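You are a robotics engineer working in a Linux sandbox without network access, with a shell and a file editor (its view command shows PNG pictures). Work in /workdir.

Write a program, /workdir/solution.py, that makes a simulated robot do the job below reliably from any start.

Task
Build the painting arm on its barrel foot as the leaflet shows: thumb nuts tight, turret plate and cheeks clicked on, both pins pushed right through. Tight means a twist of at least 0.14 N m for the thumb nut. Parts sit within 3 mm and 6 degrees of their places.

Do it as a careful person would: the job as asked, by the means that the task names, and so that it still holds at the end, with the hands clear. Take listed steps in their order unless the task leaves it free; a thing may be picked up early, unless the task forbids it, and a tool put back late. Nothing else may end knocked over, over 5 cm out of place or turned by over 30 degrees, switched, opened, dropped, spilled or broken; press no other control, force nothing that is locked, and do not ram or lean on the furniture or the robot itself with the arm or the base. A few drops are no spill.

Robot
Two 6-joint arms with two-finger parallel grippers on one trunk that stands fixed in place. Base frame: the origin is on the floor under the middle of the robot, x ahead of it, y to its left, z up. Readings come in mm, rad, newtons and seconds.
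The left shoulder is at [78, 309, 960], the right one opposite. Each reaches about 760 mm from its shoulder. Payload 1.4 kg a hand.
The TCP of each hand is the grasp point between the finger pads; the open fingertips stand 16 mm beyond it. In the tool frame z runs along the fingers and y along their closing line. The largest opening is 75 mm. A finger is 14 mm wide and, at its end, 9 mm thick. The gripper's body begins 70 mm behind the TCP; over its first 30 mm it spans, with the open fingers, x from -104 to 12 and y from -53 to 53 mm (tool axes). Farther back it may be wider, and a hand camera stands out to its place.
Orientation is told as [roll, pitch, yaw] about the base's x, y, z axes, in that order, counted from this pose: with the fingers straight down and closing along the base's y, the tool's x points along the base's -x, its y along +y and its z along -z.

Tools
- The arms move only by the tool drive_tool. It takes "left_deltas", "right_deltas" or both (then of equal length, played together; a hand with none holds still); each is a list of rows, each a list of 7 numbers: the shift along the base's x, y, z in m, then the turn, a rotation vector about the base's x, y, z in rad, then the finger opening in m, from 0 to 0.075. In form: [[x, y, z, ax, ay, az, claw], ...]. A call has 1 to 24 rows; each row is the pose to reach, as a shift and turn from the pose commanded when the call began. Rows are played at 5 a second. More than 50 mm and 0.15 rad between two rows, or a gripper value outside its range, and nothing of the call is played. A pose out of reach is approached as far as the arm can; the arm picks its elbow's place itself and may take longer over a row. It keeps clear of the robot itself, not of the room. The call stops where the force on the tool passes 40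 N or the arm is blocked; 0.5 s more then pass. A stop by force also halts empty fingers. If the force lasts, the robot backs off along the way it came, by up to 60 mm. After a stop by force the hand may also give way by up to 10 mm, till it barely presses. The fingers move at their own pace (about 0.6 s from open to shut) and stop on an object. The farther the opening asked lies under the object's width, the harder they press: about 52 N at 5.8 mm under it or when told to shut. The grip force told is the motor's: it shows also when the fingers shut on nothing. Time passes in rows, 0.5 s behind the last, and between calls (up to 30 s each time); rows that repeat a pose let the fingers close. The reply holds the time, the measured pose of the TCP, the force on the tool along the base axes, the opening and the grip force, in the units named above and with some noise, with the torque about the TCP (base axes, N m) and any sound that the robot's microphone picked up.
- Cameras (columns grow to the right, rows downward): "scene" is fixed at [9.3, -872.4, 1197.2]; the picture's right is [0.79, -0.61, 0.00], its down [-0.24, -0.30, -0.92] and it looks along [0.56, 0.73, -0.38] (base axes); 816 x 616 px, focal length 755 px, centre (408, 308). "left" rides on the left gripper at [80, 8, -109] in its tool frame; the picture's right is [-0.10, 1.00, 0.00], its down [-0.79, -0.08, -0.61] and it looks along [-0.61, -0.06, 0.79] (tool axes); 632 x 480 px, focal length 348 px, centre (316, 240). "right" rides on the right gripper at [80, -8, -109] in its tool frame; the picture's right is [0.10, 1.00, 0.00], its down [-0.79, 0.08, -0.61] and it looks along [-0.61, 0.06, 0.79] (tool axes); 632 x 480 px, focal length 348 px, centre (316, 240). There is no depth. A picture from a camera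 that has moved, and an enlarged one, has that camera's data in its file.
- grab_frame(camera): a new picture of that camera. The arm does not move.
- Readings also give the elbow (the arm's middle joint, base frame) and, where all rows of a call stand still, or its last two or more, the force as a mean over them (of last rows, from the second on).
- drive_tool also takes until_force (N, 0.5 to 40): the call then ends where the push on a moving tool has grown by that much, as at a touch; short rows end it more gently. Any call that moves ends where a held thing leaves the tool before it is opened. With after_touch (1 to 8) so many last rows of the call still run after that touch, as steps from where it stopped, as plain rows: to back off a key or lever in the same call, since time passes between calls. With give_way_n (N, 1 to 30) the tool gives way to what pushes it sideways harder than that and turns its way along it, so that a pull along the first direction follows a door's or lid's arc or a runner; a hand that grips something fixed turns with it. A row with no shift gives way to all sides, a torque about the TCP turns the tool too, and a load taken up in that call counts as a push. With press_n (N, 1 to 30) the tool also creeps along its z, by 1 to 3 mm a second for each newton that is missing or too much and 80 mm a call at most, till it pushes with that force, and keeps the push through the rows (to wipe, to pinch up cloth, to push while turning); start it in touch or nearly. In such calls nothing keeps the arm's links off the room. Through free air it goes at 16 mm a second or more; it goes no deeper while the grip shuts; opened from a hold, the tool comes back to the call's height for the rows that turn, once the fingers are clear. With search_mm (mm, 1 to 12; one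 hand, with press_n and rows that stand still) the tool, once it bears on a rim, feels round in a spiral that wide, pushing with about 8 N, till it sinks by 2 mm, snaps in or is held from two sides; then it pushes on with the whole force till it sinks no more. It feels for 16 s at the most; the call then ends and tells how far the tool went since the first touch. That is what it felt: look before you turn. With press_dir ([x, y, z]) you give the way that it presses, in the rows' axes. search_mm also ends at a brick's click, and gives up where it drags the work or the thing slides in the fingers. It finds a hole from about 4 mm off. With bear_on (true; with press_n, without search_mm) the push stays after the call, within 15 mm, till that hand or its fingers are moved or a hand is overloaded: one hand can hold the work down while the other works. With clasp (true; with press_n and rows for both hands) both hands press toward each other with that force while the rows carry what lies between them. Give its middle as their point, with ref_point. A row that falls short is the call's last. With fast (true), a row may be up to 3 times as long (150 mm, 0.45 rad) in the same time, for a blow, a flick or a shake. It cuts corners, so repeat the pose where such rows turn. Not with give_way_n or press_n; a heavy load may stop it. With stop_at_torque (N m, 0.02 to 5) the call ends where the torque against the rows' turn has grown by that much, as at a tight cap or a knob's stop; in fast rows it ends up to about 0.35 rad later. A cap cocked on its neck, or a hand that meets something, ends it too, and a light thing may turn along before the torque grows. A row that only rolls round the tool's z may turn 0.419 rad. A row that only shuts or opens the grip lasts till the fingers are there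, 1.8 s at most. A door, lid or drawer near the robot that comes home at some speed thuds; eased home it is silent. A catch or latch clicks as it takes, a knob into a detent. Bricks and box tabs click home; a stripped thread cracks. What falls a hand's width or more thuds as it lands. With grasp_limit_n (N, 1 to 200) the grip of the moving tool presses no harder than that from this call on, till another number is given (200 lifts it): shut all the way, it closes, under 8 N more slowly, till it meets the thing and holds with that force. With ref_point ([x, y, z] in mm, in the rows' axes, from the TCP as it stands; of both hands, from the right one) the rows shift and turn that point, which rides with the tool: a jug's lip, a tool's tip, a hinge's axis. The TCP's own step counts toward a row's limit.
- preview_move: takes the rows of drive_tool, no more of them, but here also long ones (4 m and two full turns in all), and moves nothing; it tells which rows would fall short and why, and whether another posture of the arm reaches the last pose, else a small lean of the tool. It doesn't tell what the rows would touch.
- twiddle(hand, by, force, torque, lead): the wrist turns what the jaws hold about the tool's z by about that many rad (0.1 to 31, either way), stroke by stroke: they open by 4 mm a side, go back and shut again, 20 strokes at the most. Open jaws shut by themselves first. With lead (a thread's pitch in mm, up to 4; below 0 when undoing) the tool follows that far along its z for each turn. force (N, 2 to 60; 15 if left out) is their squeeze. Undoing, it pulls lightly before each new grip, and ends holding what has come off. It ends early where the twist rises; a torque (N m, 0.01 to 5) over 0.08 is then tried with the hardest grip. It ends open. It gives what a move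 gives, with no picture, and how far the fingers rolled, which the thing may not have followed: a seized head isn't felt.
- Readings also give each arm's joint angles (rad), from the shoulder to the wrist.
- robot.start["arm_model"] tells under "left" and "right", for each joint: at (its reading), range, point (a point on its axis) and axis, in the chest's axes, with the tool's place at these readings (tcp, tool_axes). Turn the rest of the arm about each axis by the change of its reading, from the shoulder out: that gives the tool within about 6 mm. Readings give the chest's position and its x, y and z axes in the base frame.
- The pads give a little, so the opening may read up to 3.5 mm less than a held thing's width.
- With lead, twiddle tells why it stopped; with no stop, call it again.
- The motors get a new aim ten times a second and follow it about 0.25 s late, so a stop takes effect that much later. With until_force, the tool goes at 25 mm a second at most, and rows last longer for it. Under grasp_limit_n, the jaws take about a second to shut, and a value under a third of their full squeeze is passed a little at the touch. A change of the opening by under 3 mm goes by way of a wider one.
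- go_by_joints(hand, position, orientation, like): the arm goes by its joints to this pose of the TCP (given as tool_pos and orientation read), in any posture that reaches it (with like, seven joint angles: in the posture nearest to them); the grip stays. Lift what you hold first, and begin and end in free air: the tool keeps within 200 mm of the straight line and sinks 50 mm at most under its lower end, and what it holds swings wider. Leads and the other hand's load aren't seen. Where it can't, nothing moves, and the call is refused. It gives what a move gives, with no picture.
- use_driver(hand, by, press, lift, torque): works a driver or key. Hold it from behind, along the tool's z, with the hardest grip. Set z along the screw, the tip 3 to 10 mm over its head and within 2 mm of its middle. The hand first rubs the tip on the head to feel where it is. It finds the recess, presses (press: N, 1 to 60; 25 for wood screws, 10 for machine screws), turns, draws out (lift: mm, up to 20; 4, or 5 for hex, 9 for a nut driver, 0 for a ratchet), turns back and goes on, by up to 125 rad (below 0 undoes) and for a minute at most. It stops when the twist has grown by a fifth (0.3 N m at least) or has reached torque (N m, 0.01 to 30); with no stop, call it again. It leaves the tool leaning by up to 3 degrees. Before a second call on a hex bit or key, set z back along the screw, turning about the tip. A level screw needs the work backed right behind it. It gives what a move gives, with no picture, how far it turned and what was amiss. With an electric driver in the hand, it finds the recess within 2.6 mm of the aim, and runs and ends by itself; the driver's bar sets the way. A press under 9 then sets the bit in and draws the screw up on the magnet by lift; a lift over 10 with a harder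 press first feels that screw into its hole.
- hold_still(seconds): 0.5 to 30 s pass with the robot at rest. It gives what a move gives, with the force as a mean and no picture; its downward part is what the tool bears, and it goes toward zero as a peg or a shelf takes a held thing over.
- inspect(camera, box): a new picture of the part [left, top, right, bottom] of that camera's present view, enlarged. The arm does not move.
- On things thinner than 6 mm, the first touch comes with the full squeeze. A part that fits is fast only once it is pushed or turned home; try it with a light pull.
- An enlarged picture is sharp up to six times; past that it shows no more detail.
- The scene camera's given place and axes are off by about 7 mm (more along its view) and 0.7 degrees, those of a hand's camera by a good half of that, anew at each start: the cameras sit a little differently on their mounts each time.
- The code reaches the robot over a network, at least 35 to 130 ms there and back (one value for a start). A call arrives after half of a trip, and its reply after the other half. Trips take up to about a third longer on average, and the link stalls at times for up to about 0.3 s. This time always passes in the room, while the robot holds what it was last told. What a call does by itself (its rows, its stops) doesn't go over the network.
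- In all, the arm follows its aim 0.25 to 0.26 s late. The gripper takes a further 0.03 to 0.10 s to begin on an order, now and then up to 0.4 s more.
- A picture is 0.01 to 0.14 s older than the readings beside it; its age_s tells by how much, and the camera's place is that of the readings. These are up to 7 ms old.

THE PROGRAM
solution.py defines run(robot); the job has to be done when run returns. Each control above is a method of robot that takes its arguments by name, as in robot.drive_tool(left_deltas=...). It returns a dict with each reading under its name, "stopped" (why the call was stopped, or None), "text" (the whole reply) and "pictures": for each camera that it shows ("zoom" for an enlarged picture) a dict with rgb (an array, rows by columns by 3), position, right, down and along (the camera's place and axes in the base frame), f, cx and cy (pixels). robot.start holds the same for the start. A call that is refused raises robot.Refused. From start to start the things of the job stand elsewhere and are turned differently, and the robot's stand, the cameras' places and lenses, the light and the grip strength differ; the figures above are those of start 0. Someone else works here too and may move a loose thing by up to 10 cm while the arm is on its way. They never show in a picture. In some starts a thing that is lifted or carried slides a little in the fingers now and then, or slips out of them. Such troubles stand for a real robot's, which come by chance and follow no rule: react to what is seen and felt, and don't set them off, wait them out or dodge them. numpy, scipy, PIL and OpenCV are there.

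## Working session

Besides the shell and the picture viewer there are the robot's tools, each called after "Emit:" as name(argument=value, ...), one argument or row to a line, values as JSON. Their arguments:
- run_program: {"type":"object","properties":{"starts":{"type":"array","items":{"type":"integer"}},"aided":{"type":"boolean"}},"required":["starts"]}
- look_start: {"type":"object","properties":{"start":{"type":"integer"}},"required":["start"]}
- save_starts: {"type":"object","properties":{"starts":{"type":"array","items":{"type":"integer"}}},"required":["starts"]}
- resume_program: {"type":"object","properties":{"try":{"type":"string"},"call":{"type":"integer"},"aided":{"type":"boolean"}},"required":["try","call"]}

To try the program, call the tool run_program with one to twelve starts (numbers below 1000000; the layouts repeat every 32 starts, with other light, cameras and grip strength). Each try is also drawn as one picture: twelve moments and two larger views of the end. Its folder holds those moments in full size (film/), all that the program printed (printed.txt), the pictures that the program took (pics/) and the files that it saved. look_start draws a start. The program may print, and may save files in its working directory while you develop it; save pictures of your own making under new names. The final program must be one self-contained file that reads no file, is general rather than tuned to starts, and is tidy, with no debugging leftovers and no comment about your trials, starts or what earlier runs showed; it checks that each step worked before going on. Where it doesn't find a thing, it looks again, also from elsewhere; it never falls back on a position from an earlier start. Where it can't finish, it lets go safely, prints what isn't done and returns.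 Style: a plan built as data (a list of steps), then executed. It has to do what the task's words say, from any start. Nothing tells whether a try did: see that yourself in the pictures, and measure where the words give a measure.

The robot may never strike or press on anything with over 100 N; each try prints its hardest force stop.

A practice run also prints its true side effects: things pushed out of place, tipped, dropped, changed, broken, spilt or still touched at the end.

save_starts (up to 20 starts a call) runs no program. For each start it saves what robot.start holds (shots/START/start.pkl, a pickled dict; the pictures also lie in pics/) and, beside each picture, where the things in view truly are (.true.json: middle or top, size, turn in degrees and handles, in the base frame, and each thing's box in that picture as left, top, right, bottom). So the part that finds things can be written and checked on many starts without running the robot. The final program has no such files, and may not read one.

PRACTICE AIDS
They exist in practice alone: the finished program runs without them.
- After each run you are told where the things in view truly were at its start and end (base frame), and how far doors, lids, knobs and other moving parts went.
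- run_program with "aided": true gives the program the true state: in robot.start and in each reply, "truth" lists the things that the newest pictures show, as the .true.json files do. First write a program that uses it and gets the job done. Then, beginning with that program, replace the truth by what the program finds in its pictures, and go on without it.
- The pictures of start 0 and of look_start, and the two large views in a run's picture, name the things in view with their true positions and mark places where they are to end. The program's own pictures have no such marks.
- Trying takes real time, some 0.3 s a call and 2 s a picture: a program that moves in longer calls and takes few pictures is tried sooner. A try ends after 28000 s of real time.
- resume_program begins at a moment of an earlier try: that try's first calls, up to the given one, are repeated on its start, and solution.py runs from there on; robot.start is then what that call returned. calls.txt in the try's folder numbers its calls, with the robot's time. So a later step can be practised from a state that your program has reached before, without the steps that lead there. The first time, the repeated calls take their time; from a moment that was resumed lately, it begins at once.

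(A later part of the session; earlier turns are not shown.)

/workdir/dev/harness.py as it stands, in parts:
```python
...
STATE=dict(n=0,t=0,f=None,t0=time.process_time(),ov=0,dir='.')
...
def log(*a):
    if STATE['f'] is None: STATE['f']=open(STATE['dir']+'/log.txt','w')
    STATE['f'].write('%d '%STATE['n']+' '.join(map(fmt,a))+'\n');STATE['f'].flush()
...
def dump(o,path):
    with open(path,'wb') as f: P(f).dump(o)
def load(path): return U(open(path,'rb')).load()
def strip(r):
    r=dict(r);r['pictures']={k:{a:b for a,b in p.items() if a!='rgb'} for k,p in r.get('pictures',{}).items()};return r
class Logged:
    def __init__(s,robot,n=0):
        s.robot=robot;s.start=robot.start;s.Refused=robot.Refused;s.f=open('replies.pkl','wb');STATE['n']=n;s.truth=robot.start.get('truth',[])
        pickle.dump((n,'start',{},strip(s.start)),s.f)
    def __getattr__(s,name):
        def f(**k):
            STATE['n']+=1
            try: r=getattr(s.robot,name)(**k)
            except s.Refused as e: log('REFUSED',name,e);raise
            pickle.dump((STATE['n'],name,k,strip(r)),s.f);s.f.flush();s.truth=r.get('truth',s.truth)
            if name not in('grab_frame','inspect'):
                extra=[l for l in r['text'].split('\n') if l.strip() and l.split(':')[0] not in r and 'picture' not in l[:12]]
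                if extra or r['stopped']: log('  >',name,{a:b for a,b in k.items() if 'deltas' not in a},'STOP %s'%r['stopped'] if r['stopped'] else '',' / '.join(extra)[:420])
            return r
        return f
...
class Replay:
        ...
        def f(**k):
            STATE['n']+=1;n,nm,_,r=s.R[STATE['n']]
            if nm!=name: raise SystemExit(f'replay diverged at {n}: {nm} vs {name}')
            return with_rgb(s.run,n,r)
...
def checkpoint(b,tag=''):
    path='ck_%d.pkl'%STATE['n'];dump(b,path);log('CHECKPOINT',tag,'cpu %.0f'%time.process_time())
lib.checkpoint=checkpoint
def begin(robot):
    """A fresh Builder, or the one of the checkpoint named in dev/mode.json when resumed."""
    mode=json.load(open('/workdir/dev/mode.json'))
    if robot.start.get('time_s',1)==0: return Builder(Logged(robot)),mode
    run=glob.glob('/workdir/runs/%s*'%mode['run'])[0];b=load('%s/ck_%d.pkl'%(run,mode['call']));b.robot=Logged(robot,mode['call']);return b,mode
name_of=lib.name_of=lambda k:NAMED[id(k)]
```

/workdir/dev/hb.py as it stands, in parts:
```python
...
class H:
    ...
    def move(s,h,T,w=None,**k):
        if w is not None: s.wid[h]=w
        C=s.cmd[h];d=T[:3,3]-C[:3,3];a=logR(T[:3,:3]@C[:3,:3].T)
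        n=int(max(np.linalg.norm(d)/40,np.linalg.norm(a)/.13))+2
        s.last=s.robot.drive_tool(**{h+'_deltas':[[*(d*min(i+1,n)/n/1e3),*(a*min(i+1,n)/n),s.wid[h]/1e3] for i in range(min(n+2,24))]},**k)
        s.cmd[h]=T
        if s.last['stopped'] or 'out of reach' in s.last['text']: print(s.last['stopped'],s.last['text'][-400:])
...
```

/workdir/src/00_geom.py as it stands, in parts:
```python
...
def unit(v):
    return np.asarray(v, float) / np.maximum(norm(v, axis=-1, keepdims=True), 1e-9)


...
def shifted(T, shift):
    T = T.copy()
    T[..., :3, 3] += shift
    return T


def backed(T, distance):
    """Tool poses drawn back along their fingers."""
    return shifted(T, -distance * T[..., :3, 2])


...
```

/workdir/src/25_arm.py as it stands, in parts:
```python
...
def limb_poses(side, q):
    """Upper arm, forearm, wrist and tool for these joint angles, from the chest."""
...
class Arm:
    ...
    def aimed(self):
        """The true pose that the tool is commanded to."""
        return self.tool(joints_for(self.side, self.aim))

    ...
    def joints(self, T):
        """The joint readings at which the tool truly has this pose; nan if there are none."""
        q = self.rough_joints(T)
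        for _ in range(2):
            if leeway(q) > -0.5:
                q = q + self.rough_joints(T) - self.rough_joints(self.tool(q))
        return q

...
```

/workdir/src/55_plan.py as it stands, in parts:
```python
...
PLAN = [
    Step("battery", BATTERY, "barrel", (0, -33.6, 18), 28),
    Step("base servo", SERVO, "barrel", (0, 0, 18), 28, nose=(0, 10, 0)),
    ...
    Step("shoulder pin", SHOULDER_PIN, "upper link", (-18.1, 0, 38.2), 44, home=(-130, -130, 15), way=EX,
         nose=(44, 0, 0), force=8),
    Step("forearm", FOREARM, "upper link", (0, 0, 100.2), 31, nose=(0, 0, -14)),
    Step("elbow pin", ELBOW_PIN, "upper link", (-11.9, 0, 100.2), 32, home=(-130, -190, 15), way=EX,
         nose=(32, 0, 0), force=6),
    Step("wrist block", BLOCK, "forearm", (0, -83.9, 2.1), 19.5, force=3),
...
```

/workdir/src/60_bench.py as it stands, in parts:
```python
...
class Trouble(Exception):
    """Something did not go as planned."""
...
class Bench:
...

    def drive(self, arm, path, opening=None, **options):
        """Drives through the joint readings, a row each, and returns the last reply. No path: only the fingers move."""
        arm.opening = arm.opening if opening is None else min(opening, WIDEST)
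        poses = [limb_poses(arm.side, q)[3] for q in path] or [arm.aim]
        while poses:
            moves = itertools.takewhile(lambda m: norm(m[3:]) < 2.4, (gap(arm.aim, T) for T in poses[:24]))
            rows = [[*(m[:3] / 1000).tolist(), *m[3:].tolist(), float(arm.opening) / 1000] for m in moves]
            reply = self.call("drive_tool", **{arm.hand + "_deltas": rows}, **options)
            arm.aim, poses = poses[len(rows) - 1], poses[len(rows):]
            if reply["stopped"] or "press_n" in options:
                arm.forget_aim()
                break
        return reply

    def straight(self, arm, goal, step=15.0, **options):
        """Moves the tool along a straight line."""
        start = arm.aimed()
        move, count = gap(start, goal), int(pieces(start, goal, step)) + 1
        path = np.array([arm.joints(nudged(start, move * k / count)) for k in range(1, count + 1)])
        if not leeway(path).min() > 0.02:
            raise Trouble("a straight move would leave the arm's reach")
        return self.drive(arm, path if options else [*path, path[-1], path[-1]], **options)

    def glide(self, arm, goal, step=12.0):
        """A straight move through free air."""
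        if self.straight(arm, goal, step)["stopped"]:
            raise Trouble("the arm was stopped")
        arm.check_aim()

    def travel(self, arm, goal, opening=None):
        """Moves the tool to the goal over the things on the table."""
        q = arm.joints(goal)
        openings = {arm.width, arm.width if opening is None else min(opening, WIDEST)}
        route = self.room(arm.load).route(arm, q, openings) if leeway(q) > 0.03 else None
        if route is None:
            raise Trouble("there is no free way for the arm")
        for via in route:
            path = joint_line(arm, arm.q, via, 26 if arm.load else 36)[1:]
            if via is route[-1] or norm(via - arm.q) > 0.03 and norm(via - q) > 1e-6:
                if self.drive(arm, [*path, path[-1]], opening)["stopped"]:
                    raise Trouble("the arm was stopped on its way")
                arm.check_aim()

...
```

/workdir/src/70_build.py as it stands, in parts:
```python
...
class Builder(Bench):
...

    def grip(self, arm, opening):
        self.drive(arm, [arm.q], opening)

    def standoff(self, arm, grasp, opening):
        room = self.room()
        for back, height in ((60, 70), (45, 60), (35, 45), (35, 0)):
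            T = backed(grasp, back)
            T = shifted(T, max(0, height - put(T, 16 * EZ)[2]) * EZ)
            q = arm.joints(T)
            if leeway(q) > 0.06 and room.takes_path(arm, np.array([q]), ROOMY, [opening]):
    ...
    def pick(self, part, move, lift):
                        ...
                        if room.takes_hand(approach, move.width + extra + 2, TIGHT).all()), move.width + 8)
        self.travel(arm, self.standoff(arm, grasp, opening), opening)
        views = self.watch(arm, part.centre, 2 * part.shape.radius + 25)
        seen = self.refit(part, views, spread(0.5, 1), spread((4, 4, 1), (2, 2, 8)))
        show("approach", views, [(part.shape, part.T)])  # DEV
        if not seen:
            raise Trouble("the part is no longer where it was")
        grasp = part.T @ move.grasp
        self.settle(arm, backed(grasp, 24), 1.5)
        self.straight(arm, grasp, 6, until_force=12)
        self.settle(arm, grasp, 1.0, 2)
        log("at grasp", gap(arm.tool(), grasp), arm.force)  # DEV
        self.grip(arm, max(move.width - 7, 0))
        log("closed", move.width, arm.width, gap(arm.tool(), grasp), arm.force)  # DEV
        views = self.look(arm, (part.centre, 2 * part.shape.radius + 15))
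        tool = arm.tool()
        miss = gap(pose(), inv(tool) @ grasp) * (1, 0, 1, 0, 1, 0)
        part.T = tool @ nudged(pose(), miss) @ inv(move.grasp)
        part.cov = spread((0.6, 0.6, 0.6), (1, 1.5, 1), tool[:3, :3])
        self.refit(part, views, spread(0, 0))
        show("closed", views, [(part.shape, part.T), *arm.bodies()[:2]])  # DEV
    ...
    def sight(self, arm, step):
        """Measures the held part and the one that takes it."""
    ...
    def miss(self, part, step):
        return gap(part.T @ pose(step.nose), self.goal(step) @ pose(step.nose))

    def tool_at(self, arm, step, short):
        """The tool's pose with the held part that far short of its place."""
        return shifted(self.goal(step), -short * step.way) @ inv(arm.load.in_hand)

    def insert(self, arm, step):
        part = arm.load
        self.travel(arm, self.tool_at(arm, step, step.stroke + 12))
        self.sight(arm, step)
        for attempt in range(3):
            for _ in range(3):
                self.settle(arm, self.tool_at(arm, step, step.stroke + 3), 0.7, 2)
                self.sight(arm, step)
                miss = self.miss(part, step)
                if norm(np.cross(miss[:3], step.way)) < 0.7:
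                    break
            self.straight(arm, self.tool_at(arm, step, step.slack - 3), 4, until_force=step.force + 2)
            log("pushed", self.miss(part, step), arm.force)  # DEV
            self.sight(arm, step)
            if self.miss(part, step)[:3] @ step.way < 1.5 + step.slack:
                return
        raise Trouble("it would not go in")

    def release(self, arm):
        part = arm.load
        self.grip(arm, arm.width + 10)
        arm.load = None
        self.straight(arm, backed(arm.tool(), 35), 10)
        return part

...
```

```bash
cd /workdir; cat src/30_vision.py src/45_find.py
```

```text
# ---------------------------------------------------------------- pictures and edge fitting

MAT_TINT = vec(-0.08, 0.08)
LIFT = (255 * (np.arange(256) / 255) ** 0.6).astype(np.float32)


def picture_pose(picture):
    u, _, v = np.linalg.svd(np.column_stack([picture["right"], picture["down"], picture["along"]]))
    return pose(picture["position"], u @ v)


def sample(image, uv):
    uv = np.asarray(uv)
    flat = (uv.reshape(len(uv), -1, 2) - 0.5).astype(np.float32)
    values = cv2.remap(image, flat[..., 0], flat[..., 1], cv2.INTER_LINEAR, borderMode=cv2.BORDER_REPLICATE)
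    return values.reshape(uv.shape[:-1] + image.shape[2:])


class View:
    """A picture with its camera's pose, and the bodies that may stand in its way."""

    def __init__(self, picture, T, blockers=()):
        self.rgb, self.T, self.blockers = picture["rgb"], T, list(blockers)
        self.f, self.middle = picture["f"], vec(picture["cx"], picture["cy"])
        self.size = vec(*self.rgb.shape[1::-1])
        self.lifted = cv2.GaussianBlur(LIFT[self.rgb], (0, 0), 0.7)
        self.cov, self.cast, self.masks = np.zeros((6, 6)), None, {}

    def tint(self):
        """Redness, blueness and brightness, as logarithms."""
        r, g, b = np.moveaxis(np.log(cv2.GaussianBlur(self.rgb.astype(np.float32), (0, 0), 1.2) + 4), 2, 0)
        return np.dstack([r - g, b - g, g])

    def colour_cast(self):
        if self.cast is None:
            tints = sample(self.tint, [self.middle, *self.pixel(GRID[0][self.shows(GRID[0])])])
            likely = tints[(tints[:, 2] > 4.1) & (norm(tints[:, :2] - MAT_TINT, axis=1) < 0.15)]
            self.cast = np.median(likely[:, :2], 0) - MAT_TINT if len(likely) > 15 else np.zeros(2)
        return self.cast

    def mat(self):
        """Where the picture shows the bare, pale blue mat."""
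        redness, blueness = np.moveaxis(self.tint[..., :2] - self.colour_cast() - MAT_TINT, 2, 0)
        bare = (np.abs(blueness - redness - 0.07) < 0.15) & (np.abs(blueness + redness) < 0.1) & (self.tint[..., 2] > 3.9)
        return cv2.erode(bare.astype(np.uint8), np.ones((5, 5)), borderValue=0).astype(np.float32)

    @property
    def eye(self):
        return self.T[:3, 3]

    def depth(self, points):
        return (np.asarray(points) - self.eye) @ self.T[:3, 2]

    def pixel(self, points):
        c = (np.asarray(points, float) - self.eye) @ self.T[:3, :3]
        return self.middle + self.f * c[..., :2] / np.maximum(c[..., 2:], 1.0)

    def ray(self, uv):
        xy = (np.asarray(uv, float) - self.middle) / self.f
        return unit(np.concatenate([xy, np.ones_like(xy[..., :1])], -1) @ self.T[:3, :3].T)

    def on_level(self, uv, z=0.0):
        d = self.ray(uv)
        return self.eye + d * ((z - self.eye[2]) / np.minimum(d[..., 2:], -1e-3))

    def shows(self, points, border=3):
        uv = self.pixel(points)
        return (self.depth(points) > 20) & (uv > border).all(-1) & (uv < self.size - border).all(-1)

    def doubt_at(self, point):
        """The covariance of the camera's pose, taken about the point."""
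        A = np.block([[np.eye(3), np.cross(np.eye(3), point - self.eye).T], [np.zeros((3, 3)), np.eye(3)]])
        return A @ self.cov @ A.T

    def slopes(self, points, normals, pivot):
        """How many pixels the points move along the normals for each part of a small shift and turn."""
        c = (points - self.eye) @ self.T[:3, :3]
        g = np.c_[normals, -(normals * c[:, :2]).sum(1) / c[:, 2]] * (self.f / c[:, 2:]) @ self.T[:3, :3].T
        return np.c_[g, np.cross(points - pivot, g)]

    def obstacles(self, bodies, centre, radius):
        """What may hide a ball from this view: pieces of the bodies and of the robot."""
        return before(placed(bodies) + placed(self.blockers, 0.7), self.eye, centre, radius)

    def outline(self, shape, T, obstacles, most=350):
        """The shape's edge points that this view shows: (points, tangents, weights)."""
        to_eye = unit(put(inv(T), self.eye) - shape.points)
        a, b = (to_eye * shape.n1).sum(1), (to_eye * shape.n2).sum(1)
        facing = np.where(shape.smooth, a * b < 0, np.maximum(a, b) > 0.08)
        facing &= np.abs((to_eye * shape.tangents).sum(1)) < 0.96
        index = np.flatnonzero(facing & self.shows(put(T, shape.points), 5))
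        index = index[::max(1, len(index) // (2 * most))]
        index = index[~hidden_by(placed([(shape, T)]) + obstacles, self.eye, put(T, shape.points[index]))]
        index = index[np.linspace(0, len(index) - 1, min(most, len(index))).astype(int)]
        weights = shape.weights[index] * np.where(a[index] * b[index] < 0, 1.0, 0.6)
        return put(T, shape.points[index]), shape.tangents[index] @ T[:3, :3].T, weights


class Probes:
    """Search lines across a model's projected lines, with the likely places of the true line on each."""

    def __init__(self, view, points, tangents, weights, pivot, cov, ridge=False):
        uv = view.pixel(points)
        along = unit(view.pixel(points + 0.1 * tangents) - uv)
        self.normals = np.c_[-along[:, 1], along[:, 0]]
        self.J = view.slopes(points, self.normals, pivot)
        self.weights, self.uv, self.ridge = weights, uv, ridge
        doubt = np.sqrt(((self.J @ cov) * self.J).sum(1))
        self.reach = int(np.clip(2.6 * np.percentile(doubt, 80) + 4, 5, 60))
        across = np.arange(-self.reach, self.reach + 1.0)[:, None] * self.normals[:, None]
        if ridge:
            bases = view.pixel(points[:, None] + np.linspace(-7, 7, 9)[:, None] * tangents[:, None])
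            grey = sample(view.lifted, bases[:, :, None] + across[:, None]).mean((1, 3))
            width = max(1.0, view.f / 650)
            strength = (ndimage.gaussian_filter1d(grey, 0.6 * width) - ndimage.gaussian_filter1d(grey, 2.0 * width)).clip(0)
            level, self.sharpness = strength / (strength + 0.35), 0.25 * width
        else:
            bases = uv[:, None] + np.array([-2.0, 0, 2])[:, None] * along[:, None]
            colour = sample(view.lifted, bases[:, :, None] + across[:, None])
            strength = norm(np.gradient(colour.mean(1), axis=1), axis=-1)
            aslant = norm(colour[:, 2] - colour[:, 0], axis=-1) / 4
            clean = (strength - 1.3 * aslant - 0.5).clip(0)
            level, self.sharpness = clean / (clean + 4.0), 0.6
        before, after = np.roll(strength, 1, 1), np.roll(strength, -1, 1)
        peak = (strength >= before) & (strength > after)
        peak[:, [0, -1]] = False
        self.level = level * peak * np.sqrt(strength / (ndimage.maximum_filter1d(strength, 9, axis=1) + 1e-6))
        bend = np.minimum(before - 2 * strength + after, -1e-6)
        self.places = np.arange(-self.reach, self.reach + 1.0) + (0.5 * (before - after) / bend).clip(-0.5, 0.5)

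    def field(self, blur):
        out = self.level.copy()
        for k in range(1, min(int(2 * blur) + 1, self.reach)):
            fall = np.exp(-0.5 * (k / blur) ** 2)
            out[:, k:] = np.maximum(out[:, k:], fall * self.level[:, :-k])
            out[:, :-k] = np.maximum(out[:, :-k], fall * self.level[:, k:])
        return (out - 0.7 * out.mean(1, keepdims=True)) * self.weights[:, None]

    def scores(self, steps, blur):
        index = np.rint(steps @ self.J.T + self.reach).astype(np.int32).clip(0, 2 * self.reach)
        return self.field(blur).ravel()[index + np.arange(len(self.J)) * (2 * self.reach + 1)].sum(1)

    def nearest(self, step, blur):
        """For each line, the offset of its best match and that match's worth."""
        miss = self.places - (self.J @ step)[:, None]
        worth = self.level / (1 + (miss / blur) ** 2) ** 2
        rows, best = np.arange(len(worth)), worth.argmax(1)
        return self.places[rows, best], worth[rows, best]


class Fit:
    """A fitted pose, its covariance about the pivot, and how well the pictures bear it out (0 to 1)."""

    def __init__(self, T, cov, score=0.0, support=0.0, probes=()):
        self.T, self.cov, self.score, self.support, self.probes = T, cov, score, support, probes

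    def doubt(self):
        """The largest deviation in mm and in degrees."""
        return (np.sqrt(np.linalg.eigvalsh(self.cov[:3, :3])[-1]),
                np.sqrt(np.linalg.eigvalsh(self.cov[3:, 3:])[-1]) / DEG)


def search(probes, offset, prior, cov):
    """The step that best lays the model's lines on the pictures', by narrowing random search."""
    total = sum(p.weights.sum() for p in probes)
    J = np.vstack([p.J for p in probes])
    best, cloud = np.zeros(6), cov
    for count in (1500, 500, 300, 300):
        pixels = np.sqrt(((J @ cloud) * J).sum(1).mean())
        if pixels < 0.8:
            break
        steps = best + RANDOM.standard_normal((count, 6)) @ np.linalg.cholesky(cloud).T
        steps[0] = best
        away = steps + offset
        score = sum(p.scores(steps, max(1.0, pixels / 3)) for p in probes) / total
        order = np.argsort(0.006 * ((away @ prior) * away).sum(1) - score)
        best = steps[order[0]]
        leaders = steps[order[:20]] - best
        cloud = 0.3 * leaders.T @ leaders / 20 + 0.03 * cloud
    return best


def fit_pose(make_probes, T0, cov, pivot, rounds=3):
    """Fits a pose to pictures. The pivot (own frame) is the point that the prior covariance refers to."""
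    prior = np.linalg.inv(cov)
    T, doubt, fit = T0, cov, Fit(T0, cov)
    for k in range(rounds):
        probes = make_probes(T, put(T, pivot), doubt)
        if sum(len(p.J) for p in probes) < 12:
            return Fit(T0, cov)
        offset = gap(T0 @ pose(pivot), T @ pose(pivot))
        step = search(probes, offset, prior, doubt) if k < rounds - 1 else np.zeros(6)
        for blur in (3.0, 2.0, 1.5, 1.2, 1.2):
            H, g, support = prior.copy(), -prior @ offset, 0.0
            for p in probes:
                target, worth = p.nearest(step, blur * (0.7 if p.ridge else 1))
                w = worth * p.weights / p.sharpness ** 2 / 4
                H += (p.J * w[:, None]).T @ p.J
                g += p.J.T @ (w * target)
                support += worth @ p.weights
            step = np.linalg.solve(H, g)
        T = nudged(T, step, put(T, pivot))
        fit = Fit(T, np.linalg.inv(H), support / sum(p.weights.sum() for p in probes), support, probes)
        fit.step = step
        doubt = fit.cov + doubt * (0.15 if k < rounds - 2 else 0.01)
    return fit


def sights_of(views, bodies, centre, radius):
    return [(view, view.obstacles(bodies, centre, radius)) for view in views]


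def fit_shape(shape, T0, cov, sights, rounds=3, most=300):
    """Fits a shape's pose to (view, obstacles) pairs. The covariance is taken about the shape's centre."""
    def make_probes(T, about, doubt):
        outlines = [(view, view.outline(shape, T, obstacles, most)) for view, obstacles in sights]
        return [Probes(view, *lines, about, doubt) for view, lines in outlines if len(lines[0]) > 3]

    return fit_pose(make_probes, T0, cov, shape.centre, rounds)


# ---------------------------------------------------------------- finding loose parts

COLOURS = {  # ranges of hue (degrees), saturation and brightness
    "red": ((-25, 8), (0.55, 9), (2.5, 9)), "orange": ((-70, -45), (0.5, 9), (3, 9)),
    "brass": ((-88, -70), (0.5, 9), (3, 9)), "wood": ((-80, -42), (0.13, 0.45), (4.2, 9)),
    "blue": ((90, 130), (0.45, 9), (2.5, 9)), "green": ((-165, -125), (0.45, 9), (3, 9)),
    "pink": ((0, 30), (0.2, 0.5), (4.3, 9)), "dark": ((-180, 180), (0, 0.3), (0, 4.25)),
    "white": ((-180, 180), (0, 0.085), (4.25, 9))}
TIPS = layer(list(itertools.product(range(-28, 29, 4), repeat=2)), 0) * DEG
VOXEL = vec(5, 5, 7)
SEARCHED = np.stack(np.meshgrid(np.arange(-225, 240, VOXEL[0]), np.arange(-500, 460, VOXEL[1]),
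                                np.arange(-7, 50, VOXEL[2]), indexing="ij"), -1)


def coloured(view, colour):
    """Where the view shows the colour. White counts only near edges, for the table is white as well."""
    if colour not in view.masks:
        redness, blueness = np.moveaxis(view.tint[..., :2] - view.colour_cast(), 2, 0)
        values = (np.arctan2(blueness, redness) / DEG, np.hypot(redness, blueness), view.tint[..., 2])
        mask = np.all([(low <= v) & (v <= high) for v, (low, high) in zip(values, COLOURS[colour])], 0)
        if colour == "white":
            reach = np.ones((int(view.f * 9 / norm(view.eye - view.on_level(view.size * (0.5, 0.3)))) | 1,) * 2)
            mask &= cv2.morphologyEx(view.tint[..., 2], cv2.MORPH_GRADIENT, reach) > 0.2
        view.masks[colour] = mask.astype(np.uint8)
    return view.masks[colour]


def open_ground(view, bodies):
    """Where the view is not taken up by the bodies."""
    size = (view.size // 5).astype(int)
    uv = (np.stack(np.meshgrid(*map(np.arange, size)), -1).reshape(-1, 2) + 0.5) * view.size / size
    free = ~hidden_by(placed(view.blockers + bodies, 2.0), view.eye, view.on_level(uv, 3.0))
    return cv2.resize(free.reshape(size[::-1]).astype(np.uint8), view.rgb.shape[1::-1], interpolation=cv2.INTER_NEAREST)


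def peaks(share, places, least, most):
    """The middles of the highest patches in a map of the places, the highest first."""
    found = []
    while share.max() > least and len(found) < most:
        top = np.unravel_index(share.argmax(), share.shape)
        labels = ndimage.label(share > 0.7 * share.max())[0]
        patch = places[labels == labels[top]]
        patch = patch[norm(patch - places[top], axis=1) < 40, :]
        found.append(patch.mean(0))
        share[cKDTree(patch[:, :2]).query(places[:, :, 0, :2], distance_upper_bound=16)[0] < 16] = 0
    return found


def blobs(views, bodies, colours):
    """For each colour, the middles of the small spaces that most views show in it, the surest first."""
    points, weights = SEARCHED.reshape(-1, 3), []
    seen, hits = np.zeros(len(points)), {colour: np.zeros(len(points)) for colour in colours}
    for view in views:
        index = np.flatnonzero(view.shows(points))
        u, v = view.pixel(points[index]).astype(int).T
        weights.append(open_ground(view, bodies) / np.float32(sum(norm(o.eye - view.eye) < 1 for o in views) ** 0.4))
        seen[index] += weights[-1][v, u]
        for colour in colours:
            hits[colour][index] += weights[-1][v, u] * coloured(view, colour)[v, u]
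    found, by_the_cloth = {}, (SEARCHED[..., 0] > 145) & (SEARCHED[..., 1] > 260)
    for colour in colours:
        share = (hits[colour] / (seen + 0.5) * (seen > 1.2)).reshape(SEARCHED.shape[:3])
        share = ndimage.gaussian_filter(share, (0.7, 0.7, 0.5), mode="nearest")
        share -= ndimage.grey_opening(share, (13, 13, 1) if colour in ("wood", "green") else (8, 8, 1))
        share *= np.where((SEARCHED[..., 0] > (240 if colour == "red" else 192)) | by_the_cloth, 0.5, 1)
        found[colour] = peaks(share * (1 - SEARCHED[..., 2] / 250), SEARCHED, 0.15, 10)
    if "white" in colours:
        found["white"] = eyelets(views, weights) + found["white"]
    return found


def eyelets(views, weights):
    """The middles of upright spacers: where the views show a dark hole in a bright ring."""
    places = np.stack(np.meshgrid(np.arange(-225, 240, 1.3), np.arange(-500, 460, 1.3), (0.0, 12.0), indexing="ij"), -1)
    ring = np.zeros((9, 9), np.uint8)
    ring[[0, 4, 8, 4, 1, 1, 7, 7], [4, 0, 4, 8, 1, 7, 1, 7]] = 1
    hits, seen = np.zeros((2, *places.shape[:3]))
    for (view, weight), k in itertools.product(zip(views, weights), (0, 1)):
        uv = view.pixel(places[:, :, k])
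        light, weight = sample(view.tint[..., 2], uv), sample(np.pad(weight[1:-1, 1:-1], 1), uv)
        hits[..., k] += weight * (cv2.erode(light, ring) - light).clip(0, 0.3)
        seen[..., k] += weight
    return peaks(hits / (seen + 1), places - 6 * EZ, 0.04, 6)


def laid(kind, T, ground, tips):
    """The part let down from T onto the ground, with that of the tips in which it lies lowest: (pose, tipped)."""
    middle = put(T, kind.middle)
    points = (put(T, kind.shape.cover(5)) - middle) @ Rotation.from_rotvec(tips).as_matrix().swapaxes(1, 2)
    heights = -ground.headroom(points + middle * (1, 1, 0), 0).min(1) - MARGINS[0]
    best = (heights + 1.5 * norm(tips, axis=1)).argmin()
    return nudged(T, np.r_[0, 0, heights[best] - middle[2], tips[best]], middle), tips[best].any()


def ways_to_lie(kind, rest, spot, ground):
    """The poses with this side up in which the part's coloured middle is over the spot: [(pose, tipped)]."""
    found = []
    for yaw in np.arange(0, 359 / kind.symmetry(rest), min(20, 900 / kind.shape.radius)) * DEG:
        T = pose(R=rz(yaw)) @ rest
        T = shifted(T, (spot - put(T, kind.tinted.mean(0))) * (1, 1, 0))
        around = (put(T, kind.shape.cover(5)) - put(T, kind.middle)) * (1.15, 1.15, 0)
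        floor = -ground.headroom(around + put(T, kind.middle) * (1, 1, 0), 0) - MARGINS[0]
        found += [(shifted(T, level * EZ), False) for level in (0, TABLE) if (np.abs(floor - level) < 1).mean() > 0.35]
        if np.ptp(floor) > 1:
            axis = np.cross(unit((floor - floor.mean()).clip(-6, 6) @ around), EZ)
            found += [laid(kind, T, ground, tips) for tips in (TIPS, 12 * DEG * axis[None], 24 * DEG * axis[None])]
    return found


def overlaps(kind, poses, spot, sights):
    """For each pose, how well the outline of the part's coloured piece matches the patches of that colour."""
    shares, corners = np.zeros(len(poses)), np.array([put(T, kind.tinted_corners) for T in poses])
    for view, _ in sights:
        scale = 24 * view.depth(spot) / view.f / (norm(np.ptp(kind.tinted_corners, axis=0)) / 2 + 5)
        window = view.pixel(spot) + (np.stack(np.meshgrid(range(48), range(48)), -1) - 24) / scale
        patch = sample(coloured(view, kind.colour), window) > 0
        for k, uv in enumerate((view.pixel(corners) - view.pixel(spot)) * scale + 24):
            drawn = cv2.fillConvexPoly(np.zeros((48, 48), np.uint8), cv2.convexHull(np.rint(uv).astype(np.int32)), 1)
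            shares[k] += (drawn & patch).sum() / max((drawn | patch).sum(), 1)
    return shares / len(sights)


def lying_doubt(shift, turn, tipped):
    return spread((shift, shift, 0.6 * shift), 0.7 * turn) if tipped else spread((shift, shift, 0.3), (0.4, 0.4, turn))


def colour_match(kind, T, sights):
    """How well the views bear out the part's colours at that pose, from 0 to 1."""
    def share(points, *colours):
        return np.mean([np.max([sample(coloured(view, c), view.pixel(put(T, points))) for c in colours], 0)
                        for view, _ in sights])

    if kind.colour == "red":
        return np.sqrt(share(kind.tinted, "red") * share(kind.untinted, "dark", "red"))
    return max(share(kind.tinted, kind.colour), 0.5 * (kind.colour == "white"))


def clearest(views, bodies, spot, radius, count=4):
    """The views that show the ball round the spot best, one for each standpoint, as (view, obstacles)."""
    around, ranked, chosen = np.r_[np.eye(3), -np.eye(3)[:2]], [], []
    for view in views:
        if view.shows(spot + 6 * around, 5).all():
            obstacles = view.obstacles(bodies, spot, radius)
            shown = 1 - hidden_by(obstacles, view.eye, spot + 9 * around + 4 * EZ).mean()
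            whole = view.shows(spot + 0.7 * radius * around).all()
            if shown > 0.3:
                ranked.append((norm(view.eye - spot) / view.f / shown ** 2 * (1 if whole else 2), view, obstacles))
    for _, view, obstacles in sorted(ranked, key=lambda entry: entry[0]):
        if all(norm(view.eye - other.eye) > 30 for other, _ in chosen):
            chosen.append((view, obstacles))
    return chosen[:count]


def recognise(kind, spot, views, bodies):
    """The best fit of a part of this kind whose coloured middle is near the spot; None if there is none."""
    ground, guesses = Room(bodies), []
    sights = clearest(views, bodies, spot, norm(kind.shape.hull - kind.tinted.mean(0), axis=1).max() + 5)
    for ways in filter(None, (ways_to_lie(kind, rest, spot, ground) for rest, _ in kind.rests if sights)):
        matches = vec(*[colour_match(kind, T, sights) for T, _ in ways])
        matches *= (matches > 0.2) * (0.2 + overlaps(kind, [T for T, _ in ways], spot, sights))
        guesses += [(matches[k] * 0.97 ** rank, *ways[k]) for rank, k in enumerate(np.argsort(-matches)[:8])]
    guesses.sort(key=lambda guess: -guess[0])
    fits = [judged(kind, T, tipped, 3.5, sights, ground, 60) for match, T, tipped in guesses[:18] if match > 0.4 * guesses[0][0]]
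    fits = [judged(kind, fit.T, fit.tipped, 1.5, sights, ground, 200) for fit in sorted(fits, key=lambda f: -f.score)[:3]]
    best = max(fits, key=lambda fit: fit.score, default=None)
    return best and (right_way_round(kind, best, sights, ground) if best.score > 0.15 else best)


def judged(kind, T, tipped, doubt, sights, ground, most):
    """A fit whose score takes in the colours, and whether the part would lie so."""
    fit = fit_shape(kind.shape, T, lying_doubt(doubt, 3 * doubt, tipped), sights, most=most)
    sunk = np.abs(ground.headroom(put(fit.T, kind.shape.cover(5)), 0).min() + MARGINS[0]) if tipped else 0
    fit.evidence = fit.support * (1 - 0.2 / max(fit.score, 0.01))
    fit.score *= (0.6 + 0.4 * colour_match(kind, fit.T, sights)) * fit.support / (fit.support + 20)
    fit.tipped, fit.score = tipped, fit.score - 0.01 * min(sunk, 8)
    return fit


def right_way_round(kind, fit, sights, ground):
    """Of the half turns that give the part much the same outline, the one that the most edges bear out."""
    fits = [judged(kind, fit.T @ flip, fit.tipped, 1.2, sights, ground, 2000) for flip in kind.flips]
    log("flips", [(f.score, f.evidence) for f in fits])  # DEV
    return max(fits, key=lambda f: f.evidence)
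```

View /workdir/view/leaf_r.png

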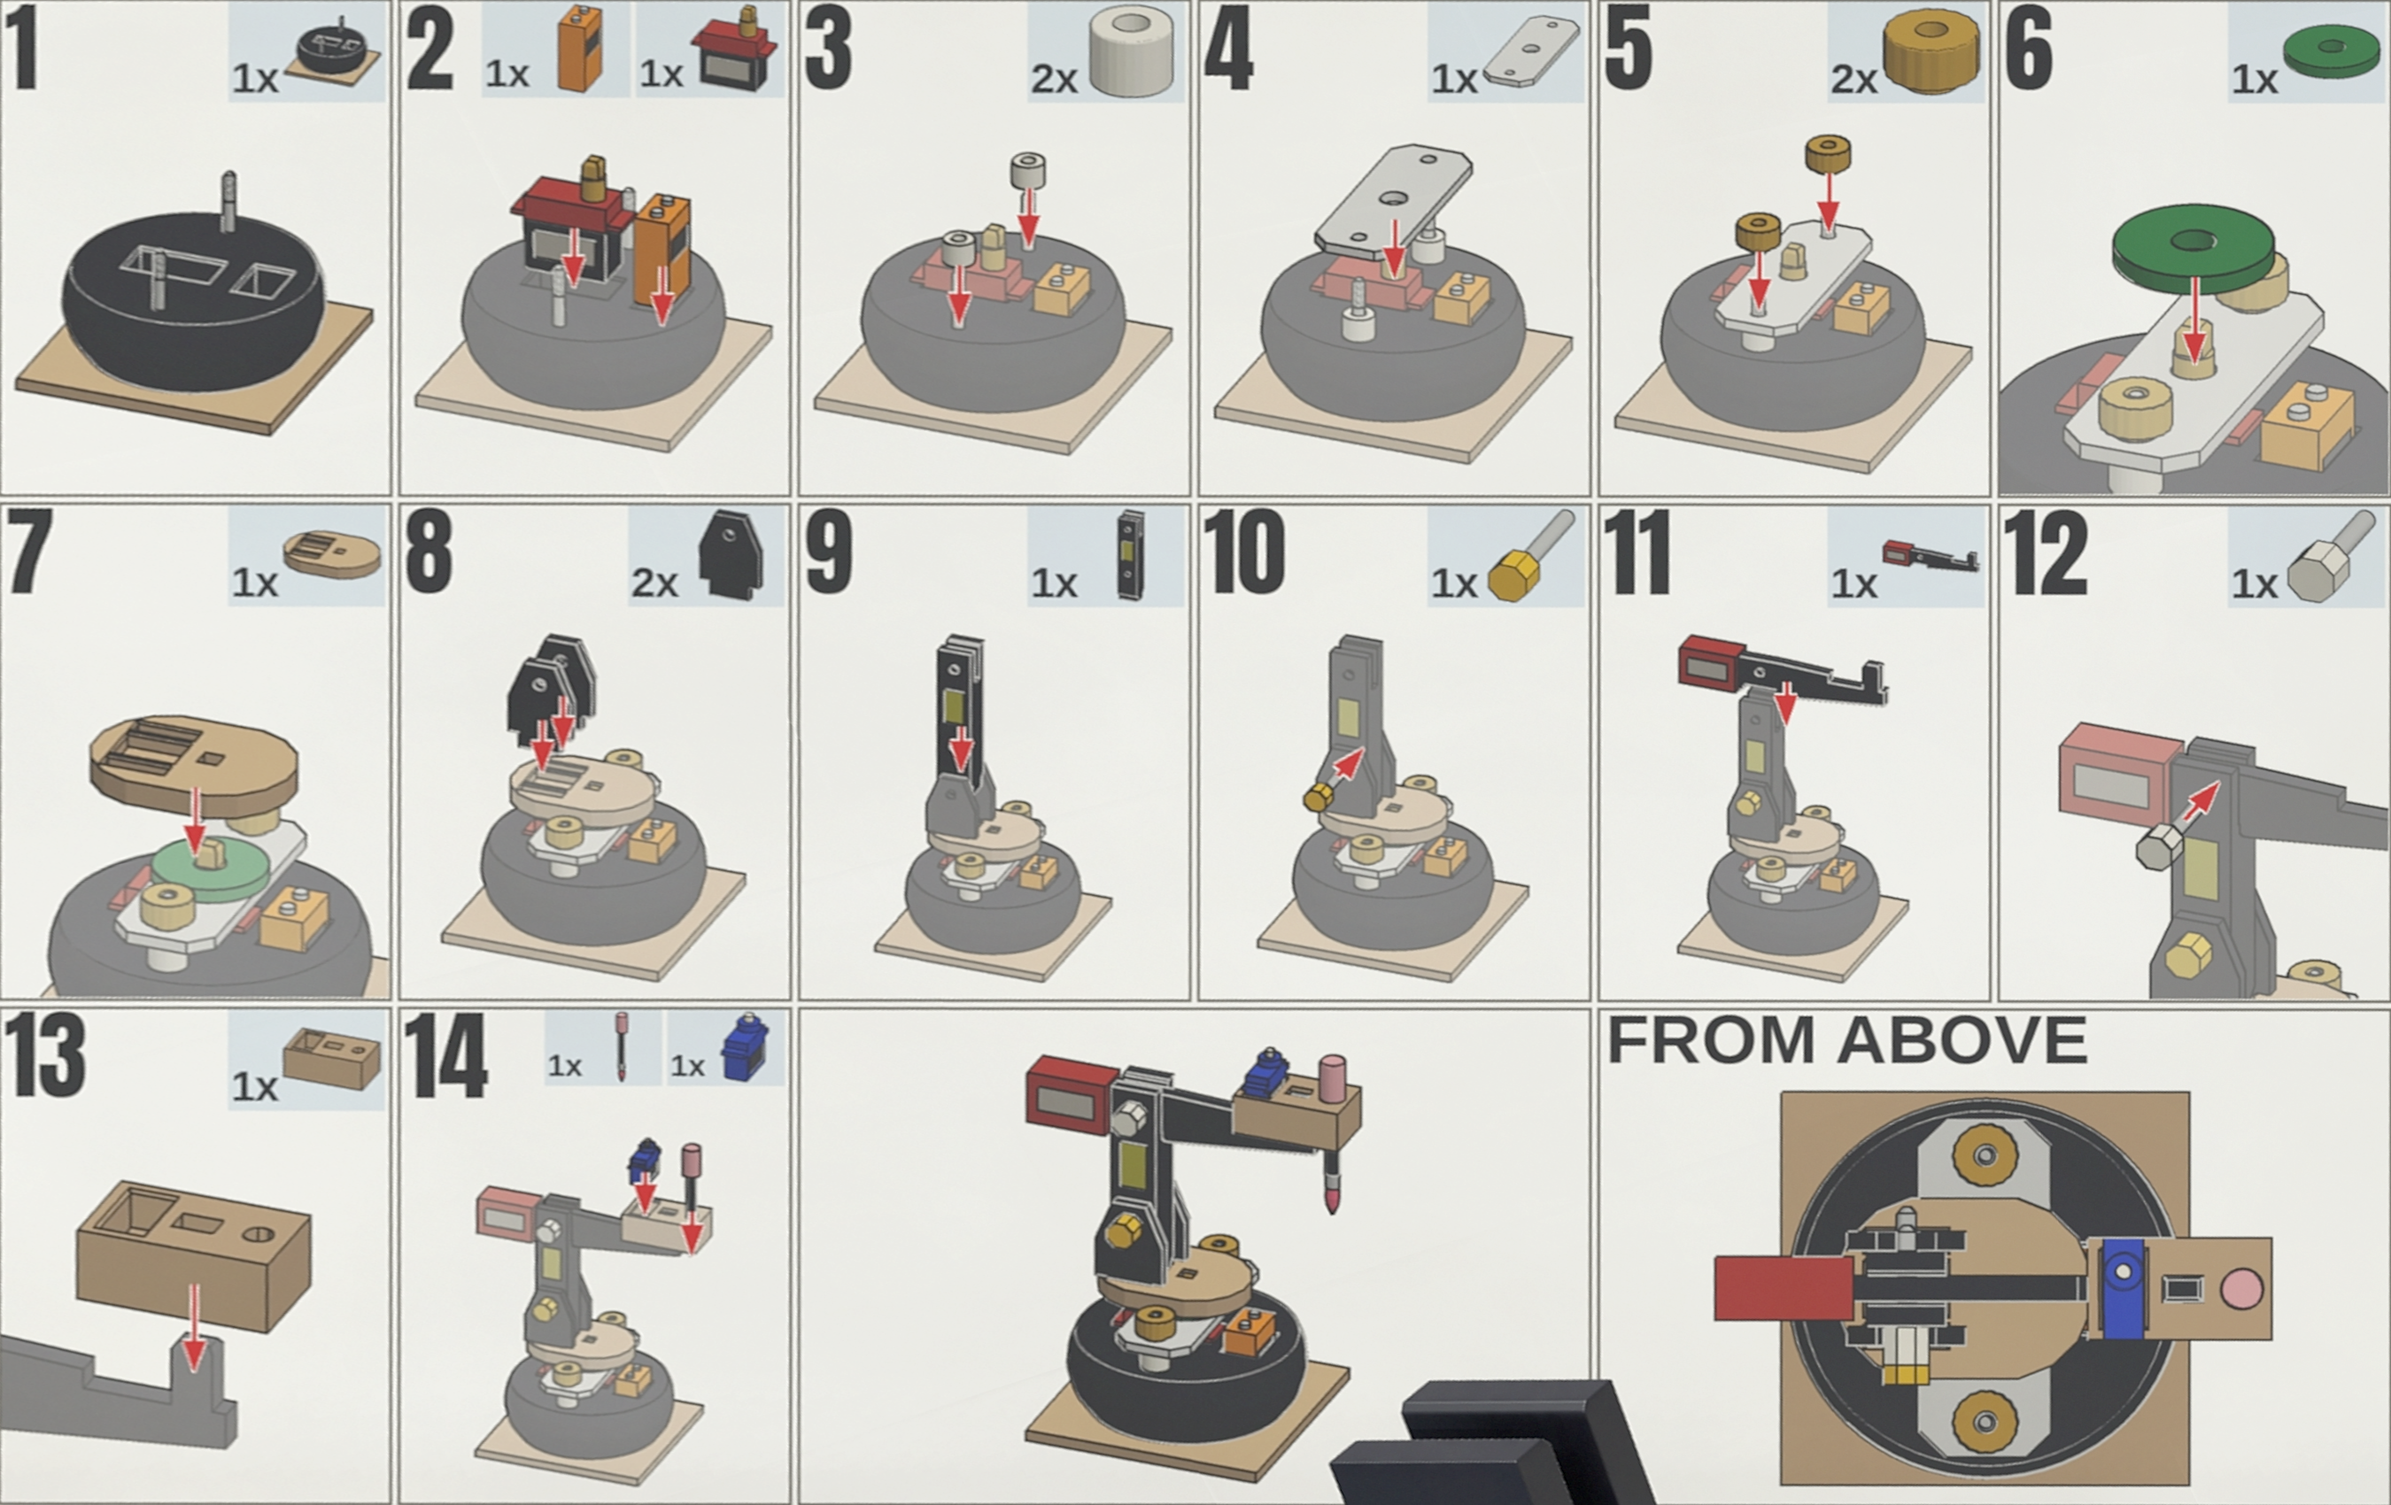

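View /workdir/start0/pics/000_scene.png

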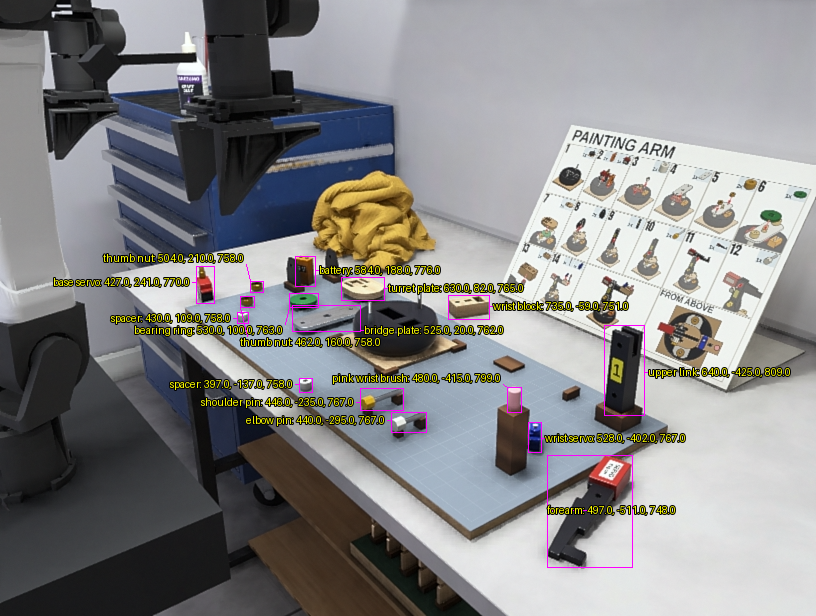

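```bash
cd /workdir; python - <<'E'
import re
p='src/60_bench.py';s=open(p).read()
s=s.replace('''    def drive(self, arm, path, opening=None, **options):
        """Drives through the joint readings, a row each, and returns the last reply. No path: only the fingers move."""
        arm.opening = arm.opening if opening is None else min(opening, WIDEST)
        poses = [limb_poses(arm.side, q)[3] for q in path] or [arm.aim]
''','''    def drive(self, arm, path, opening=None, dwell=0, **options):
        """Drives through the joint readings, a row each, dwells for some rows, and returns the last reply."""
        arm.opening = arm.opening if opening is None else min(opening, WIDEST)
        poses = [limb_poses(arm.side, q)[3] for q in path]
        poses += [poses[-1] if poses else arm.aim] * dwell
''')
s=s.replace("return self.drive(arm, path if options else [*path, path[-1], path[-1]], **options)","return self.drive(arm, path, dwell=0 if options else 2, **options)")
s=s.replace('''if self.drive(arm, [*path, path[-1]], opening)["stopped"]:''','''if self.drive(arm, path, opening, 1)["stopped"]:''')
s=s.replace('''    def travel(self''','''    def grip(self, arm, opening):
        self.drive(arm, [], max(opening, 0), 1)

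    def press(self, arm, way, force, rows, **options):
        """Lets the tool creep along the way till it pushes with that force."""
        ends = [limb_poses(arm.side, arm.joints(shifted(arm.aimed(), far * way)))[3][:3, 3] for far in (0, 10)]
        return self.drive(arm, [], dwell=rows, press_n=force, press_dir=unit(ends[1] - ends[0]).tolist(), **options)

    def travel(self''')
open(p,'w').write(s)
p='src/55_plan.py';s=open(p).read()
s=s.replace('(0, -33.6, 18), 28)','(0, -33.6, 12), 34, slack=4)')
s=s.replace('nose=(44, 0, 0), force=8)','nose=(44, 0, 0), force=8, slack=20)').replace('nose=(32, 0, 0), force=6)','nose=(32, 0, 0), force=6, slack=12)')
open(p,'w').write(s)
p='src/70_build.py';s=open(p).read()
s=s.replace('''    def grip(self, arm, opening):
        self.drive(arm, [arm.q], opening)

''','')
s=s.replace('''        self.settle(arm, backed(grasp, 24), 1.5)
        self.straight(arm, grasp, 6, until_force=12)
        self.settle(arm, grasp, 1.0, 2)
''','''        self.glide(arm, backed(grasp, 24))
        self.straight(arm, grasp, 5, until_force=15)
''').replace("max(move.width - 7, 0)","move.width - 7")
a=s.index("    def insert(");b=s.index("    def release(")
s=s[:a]+'''    def line_up(self, arm, step):
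        self.travel(arm, self.tool_at(arm, step, step.stroke + 12))
        self.sight(arm, step)
        for _ in range(3):
            self.glide(arm, self.tool_at(arm, step, step.stroke + 4))
            self.sight(arm, step)
            if norm(np.cross(self.miss(arm.load, step)[:3], step.way)) < 1.0:
                break

    def short(self, part, step):
        return self.miss(part, step)[:3] @ step.way

    def insert(self, arm, step):
        part = arm.load
        self.line_up(arm, step)
        checkpoint(self, "lined up")  # DEV
        self.straight(arm, self.tool_at(arm, step, step.slack - 2), 4, until_force=step.force + 2)
        log("pushed", self.miss(part, step), arm.force)  # DEV
        if step.finish == "screw":
            self.sight(arm, step)
            checkpoint(self, "on stud")  # DEV
            raise Trouble("todo")
        if self.short(part, step) > step.slack + 3 or step.finish == "click":
            self.sight(arm, step)
            self.press(arm, step.way, step.force + 2, 10, search_mm=3)
            log("searched", self.miss(part, step), arm.force)  # DEV
        self.sight(arm, step)
        if self.short(part, step) > 1.5 + step.slack:
            raise Trouble("it would not go in")

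'''+s[b:]
open(p,'w').write(s)
p='dev/harness.py';s=open(p).read()
s=s.replace("pickle.dump((STATE['n'],name,k,strip(r)),s.f);","STATE['key']=key(r);pickle.dump((STATE['n'],name,k,strip(r)),s.f);")
s=s.replace("class Logged:","import hashlib\ndef key(r): return hashlib.md5(repr([r.get('time_s'),r.get('right_tool_pos'),r.get('left_force')]+[(k,p['rgb'][::9,::9].sum()) for k,p in r.get('pictures',{}).items()]).encode()).hexdigest()[:12]\nclass Logged:")
s=s.replace("path='ck_%d.pkl'%STATE['n'];","path='ck_%d_%s.pkl'%(STATE['n'],STATE.get('key'));")
s=s.replace("""    run=glob.glob('/workdir/runs/%s*'%mode['run'])[0];b=load('%s/ck_%d.pkl'%(run,mode['call']));b.robot=Logged(robot,mode['call']);return b,mode""",
"""    f=sorted(glob.glob('/workdir/runs/*/ck_*_%s.pkl'%key(robot.start))) or glob.glob('/workdir/runs/%s*/ck_%d_*.pkl'%(mode['run'],mode['call']))
    b=load(f[-1]);b.robot=Logged(robot,int(os.path.basename(f[-1]).split('_')[1]));log('resumed',f[-1]);return b,mode""")
open(p,'w').write(s)
E
echo '{}' > dev/mode.json; ls runs | tail -20; cd /workdir; PYTHONPATH=dev timeout 500 python dev/t_plan.py 9 11 15 1 2>&1 | cut -c1-200
```

```text
006_start15
007_start0
007_start6
008_start0
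008_start9
009_start0
009_start3
010_start1
011_start11
011_start12
011_start13
011_start15
011_start2
011_start5
011_start6
011_start9
012_start1
013_start1
014_start0
015_start0
Traceback (most recent call last):
  File "/workdir/dev/t_plan.py", line 1, in <module>
    from harness import *
  File "/workdir/dev/harness.py", line 4, in <module>
    import lib,pickle,time,io,json,traceback,glob
  File "/workdir/dev/lib.py", line 2, in <module>
    for _f in sorted(glob.glob('/workdir/src/[0-9]*.py')): exec(compile(open(_f).read(),_f,'exec'))
                                                           ~~~~^^^^^^^^^^^^^^^^^^^^^^^^^^^^^^^^^^^^
  File "/workdir/src/00_geom.py", line 5, in <module>
    import cv2
ModuleNotFoundError: No module named 'cv2'
```

```bash
cd /workdir; echo $PYTHONPATH; timeout 500 python dev/t_plan.py 9 11 15 1 2>&1 | cut -c1-200
```

```text
start 9 [406.  -6.]
  battery        5s  | l c4.5 w17 tilt 1>0 az 120 @-125,-16 | r c0.8 w17 tilt 10>10 az 180
  shoulder pin   2s  | r c8.7 w14 tilt 10>15 az -85 @-12,-210 | r c4.0 w14 tilt 25>52 az -22
  elbow pin      2s  | r c7.6 w14 tilt 10>18 az -142 @-16,-204 | r c3.0 w14 tilt 12>20 az -180
  wrist servo    4s  | r c5.9 w12 tilt 0>0 az -90 @-4,-293 | r c2.1 w12 tilt 20>20 az 180
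start 11 [ 413. -102.]
  shoulder pin   2s  | r c8.3 w14 tilt 0>5 az -115 @-127,152 | l c3.9 w14 tilt 25>52 az 22
  elbow pin      2s  | r c7.1 w14 tilt 0>8 az -172 @-16,-203 | r c2.9 w14 tilt 12>20 az -180
  wrist block    8s  | r c6.3 w32 tilt 40>40 az 180 @-13,-203 | r c1.1 w32 tilt 10>10 az 90
  wrist servo    4s  | r c7.6 w12 tilt 30>30 az -90 @-4,-293 | r c1.8 w12 tilt 10>10 az 180
start 15 [460.  44.]
  shoulder pin   2s  | r c7.3 w14 tilt 0>5 az -145 @-20,-170 | r c3.0 w14 tilt 35>40 az 180
  wrist block    6s  NONE picks [0 0] places [164  75][136.3 97.5 -5.7|-35.4 -2.1 -169.3]
  wrist servo    4s  | l c6.0 w12 tilt 1>0 az 180 @-110,249 | l c2.2 w12 tilt 30>30 az 180
start 1 [456.  48.]
  shoulder pin   1s  | r c7.3 w14 tilt 0>5 az -145 @-20,-162 | r c3.0 w14 tilt 35>40 az 180
  forearm        1s  NONE picks [0 0] places [106 162][166.8 -119.6 1.3|87.4 58.1 -89.8]
  wrist block    0s  | l c3.0 w56 tilt 40>40 az 180
  wrist servo    3s  | r c5.8 w12 tilt 1>0 az -150 @-14,-203 | r c2.2 w12 tilt 30>30 az 180
```

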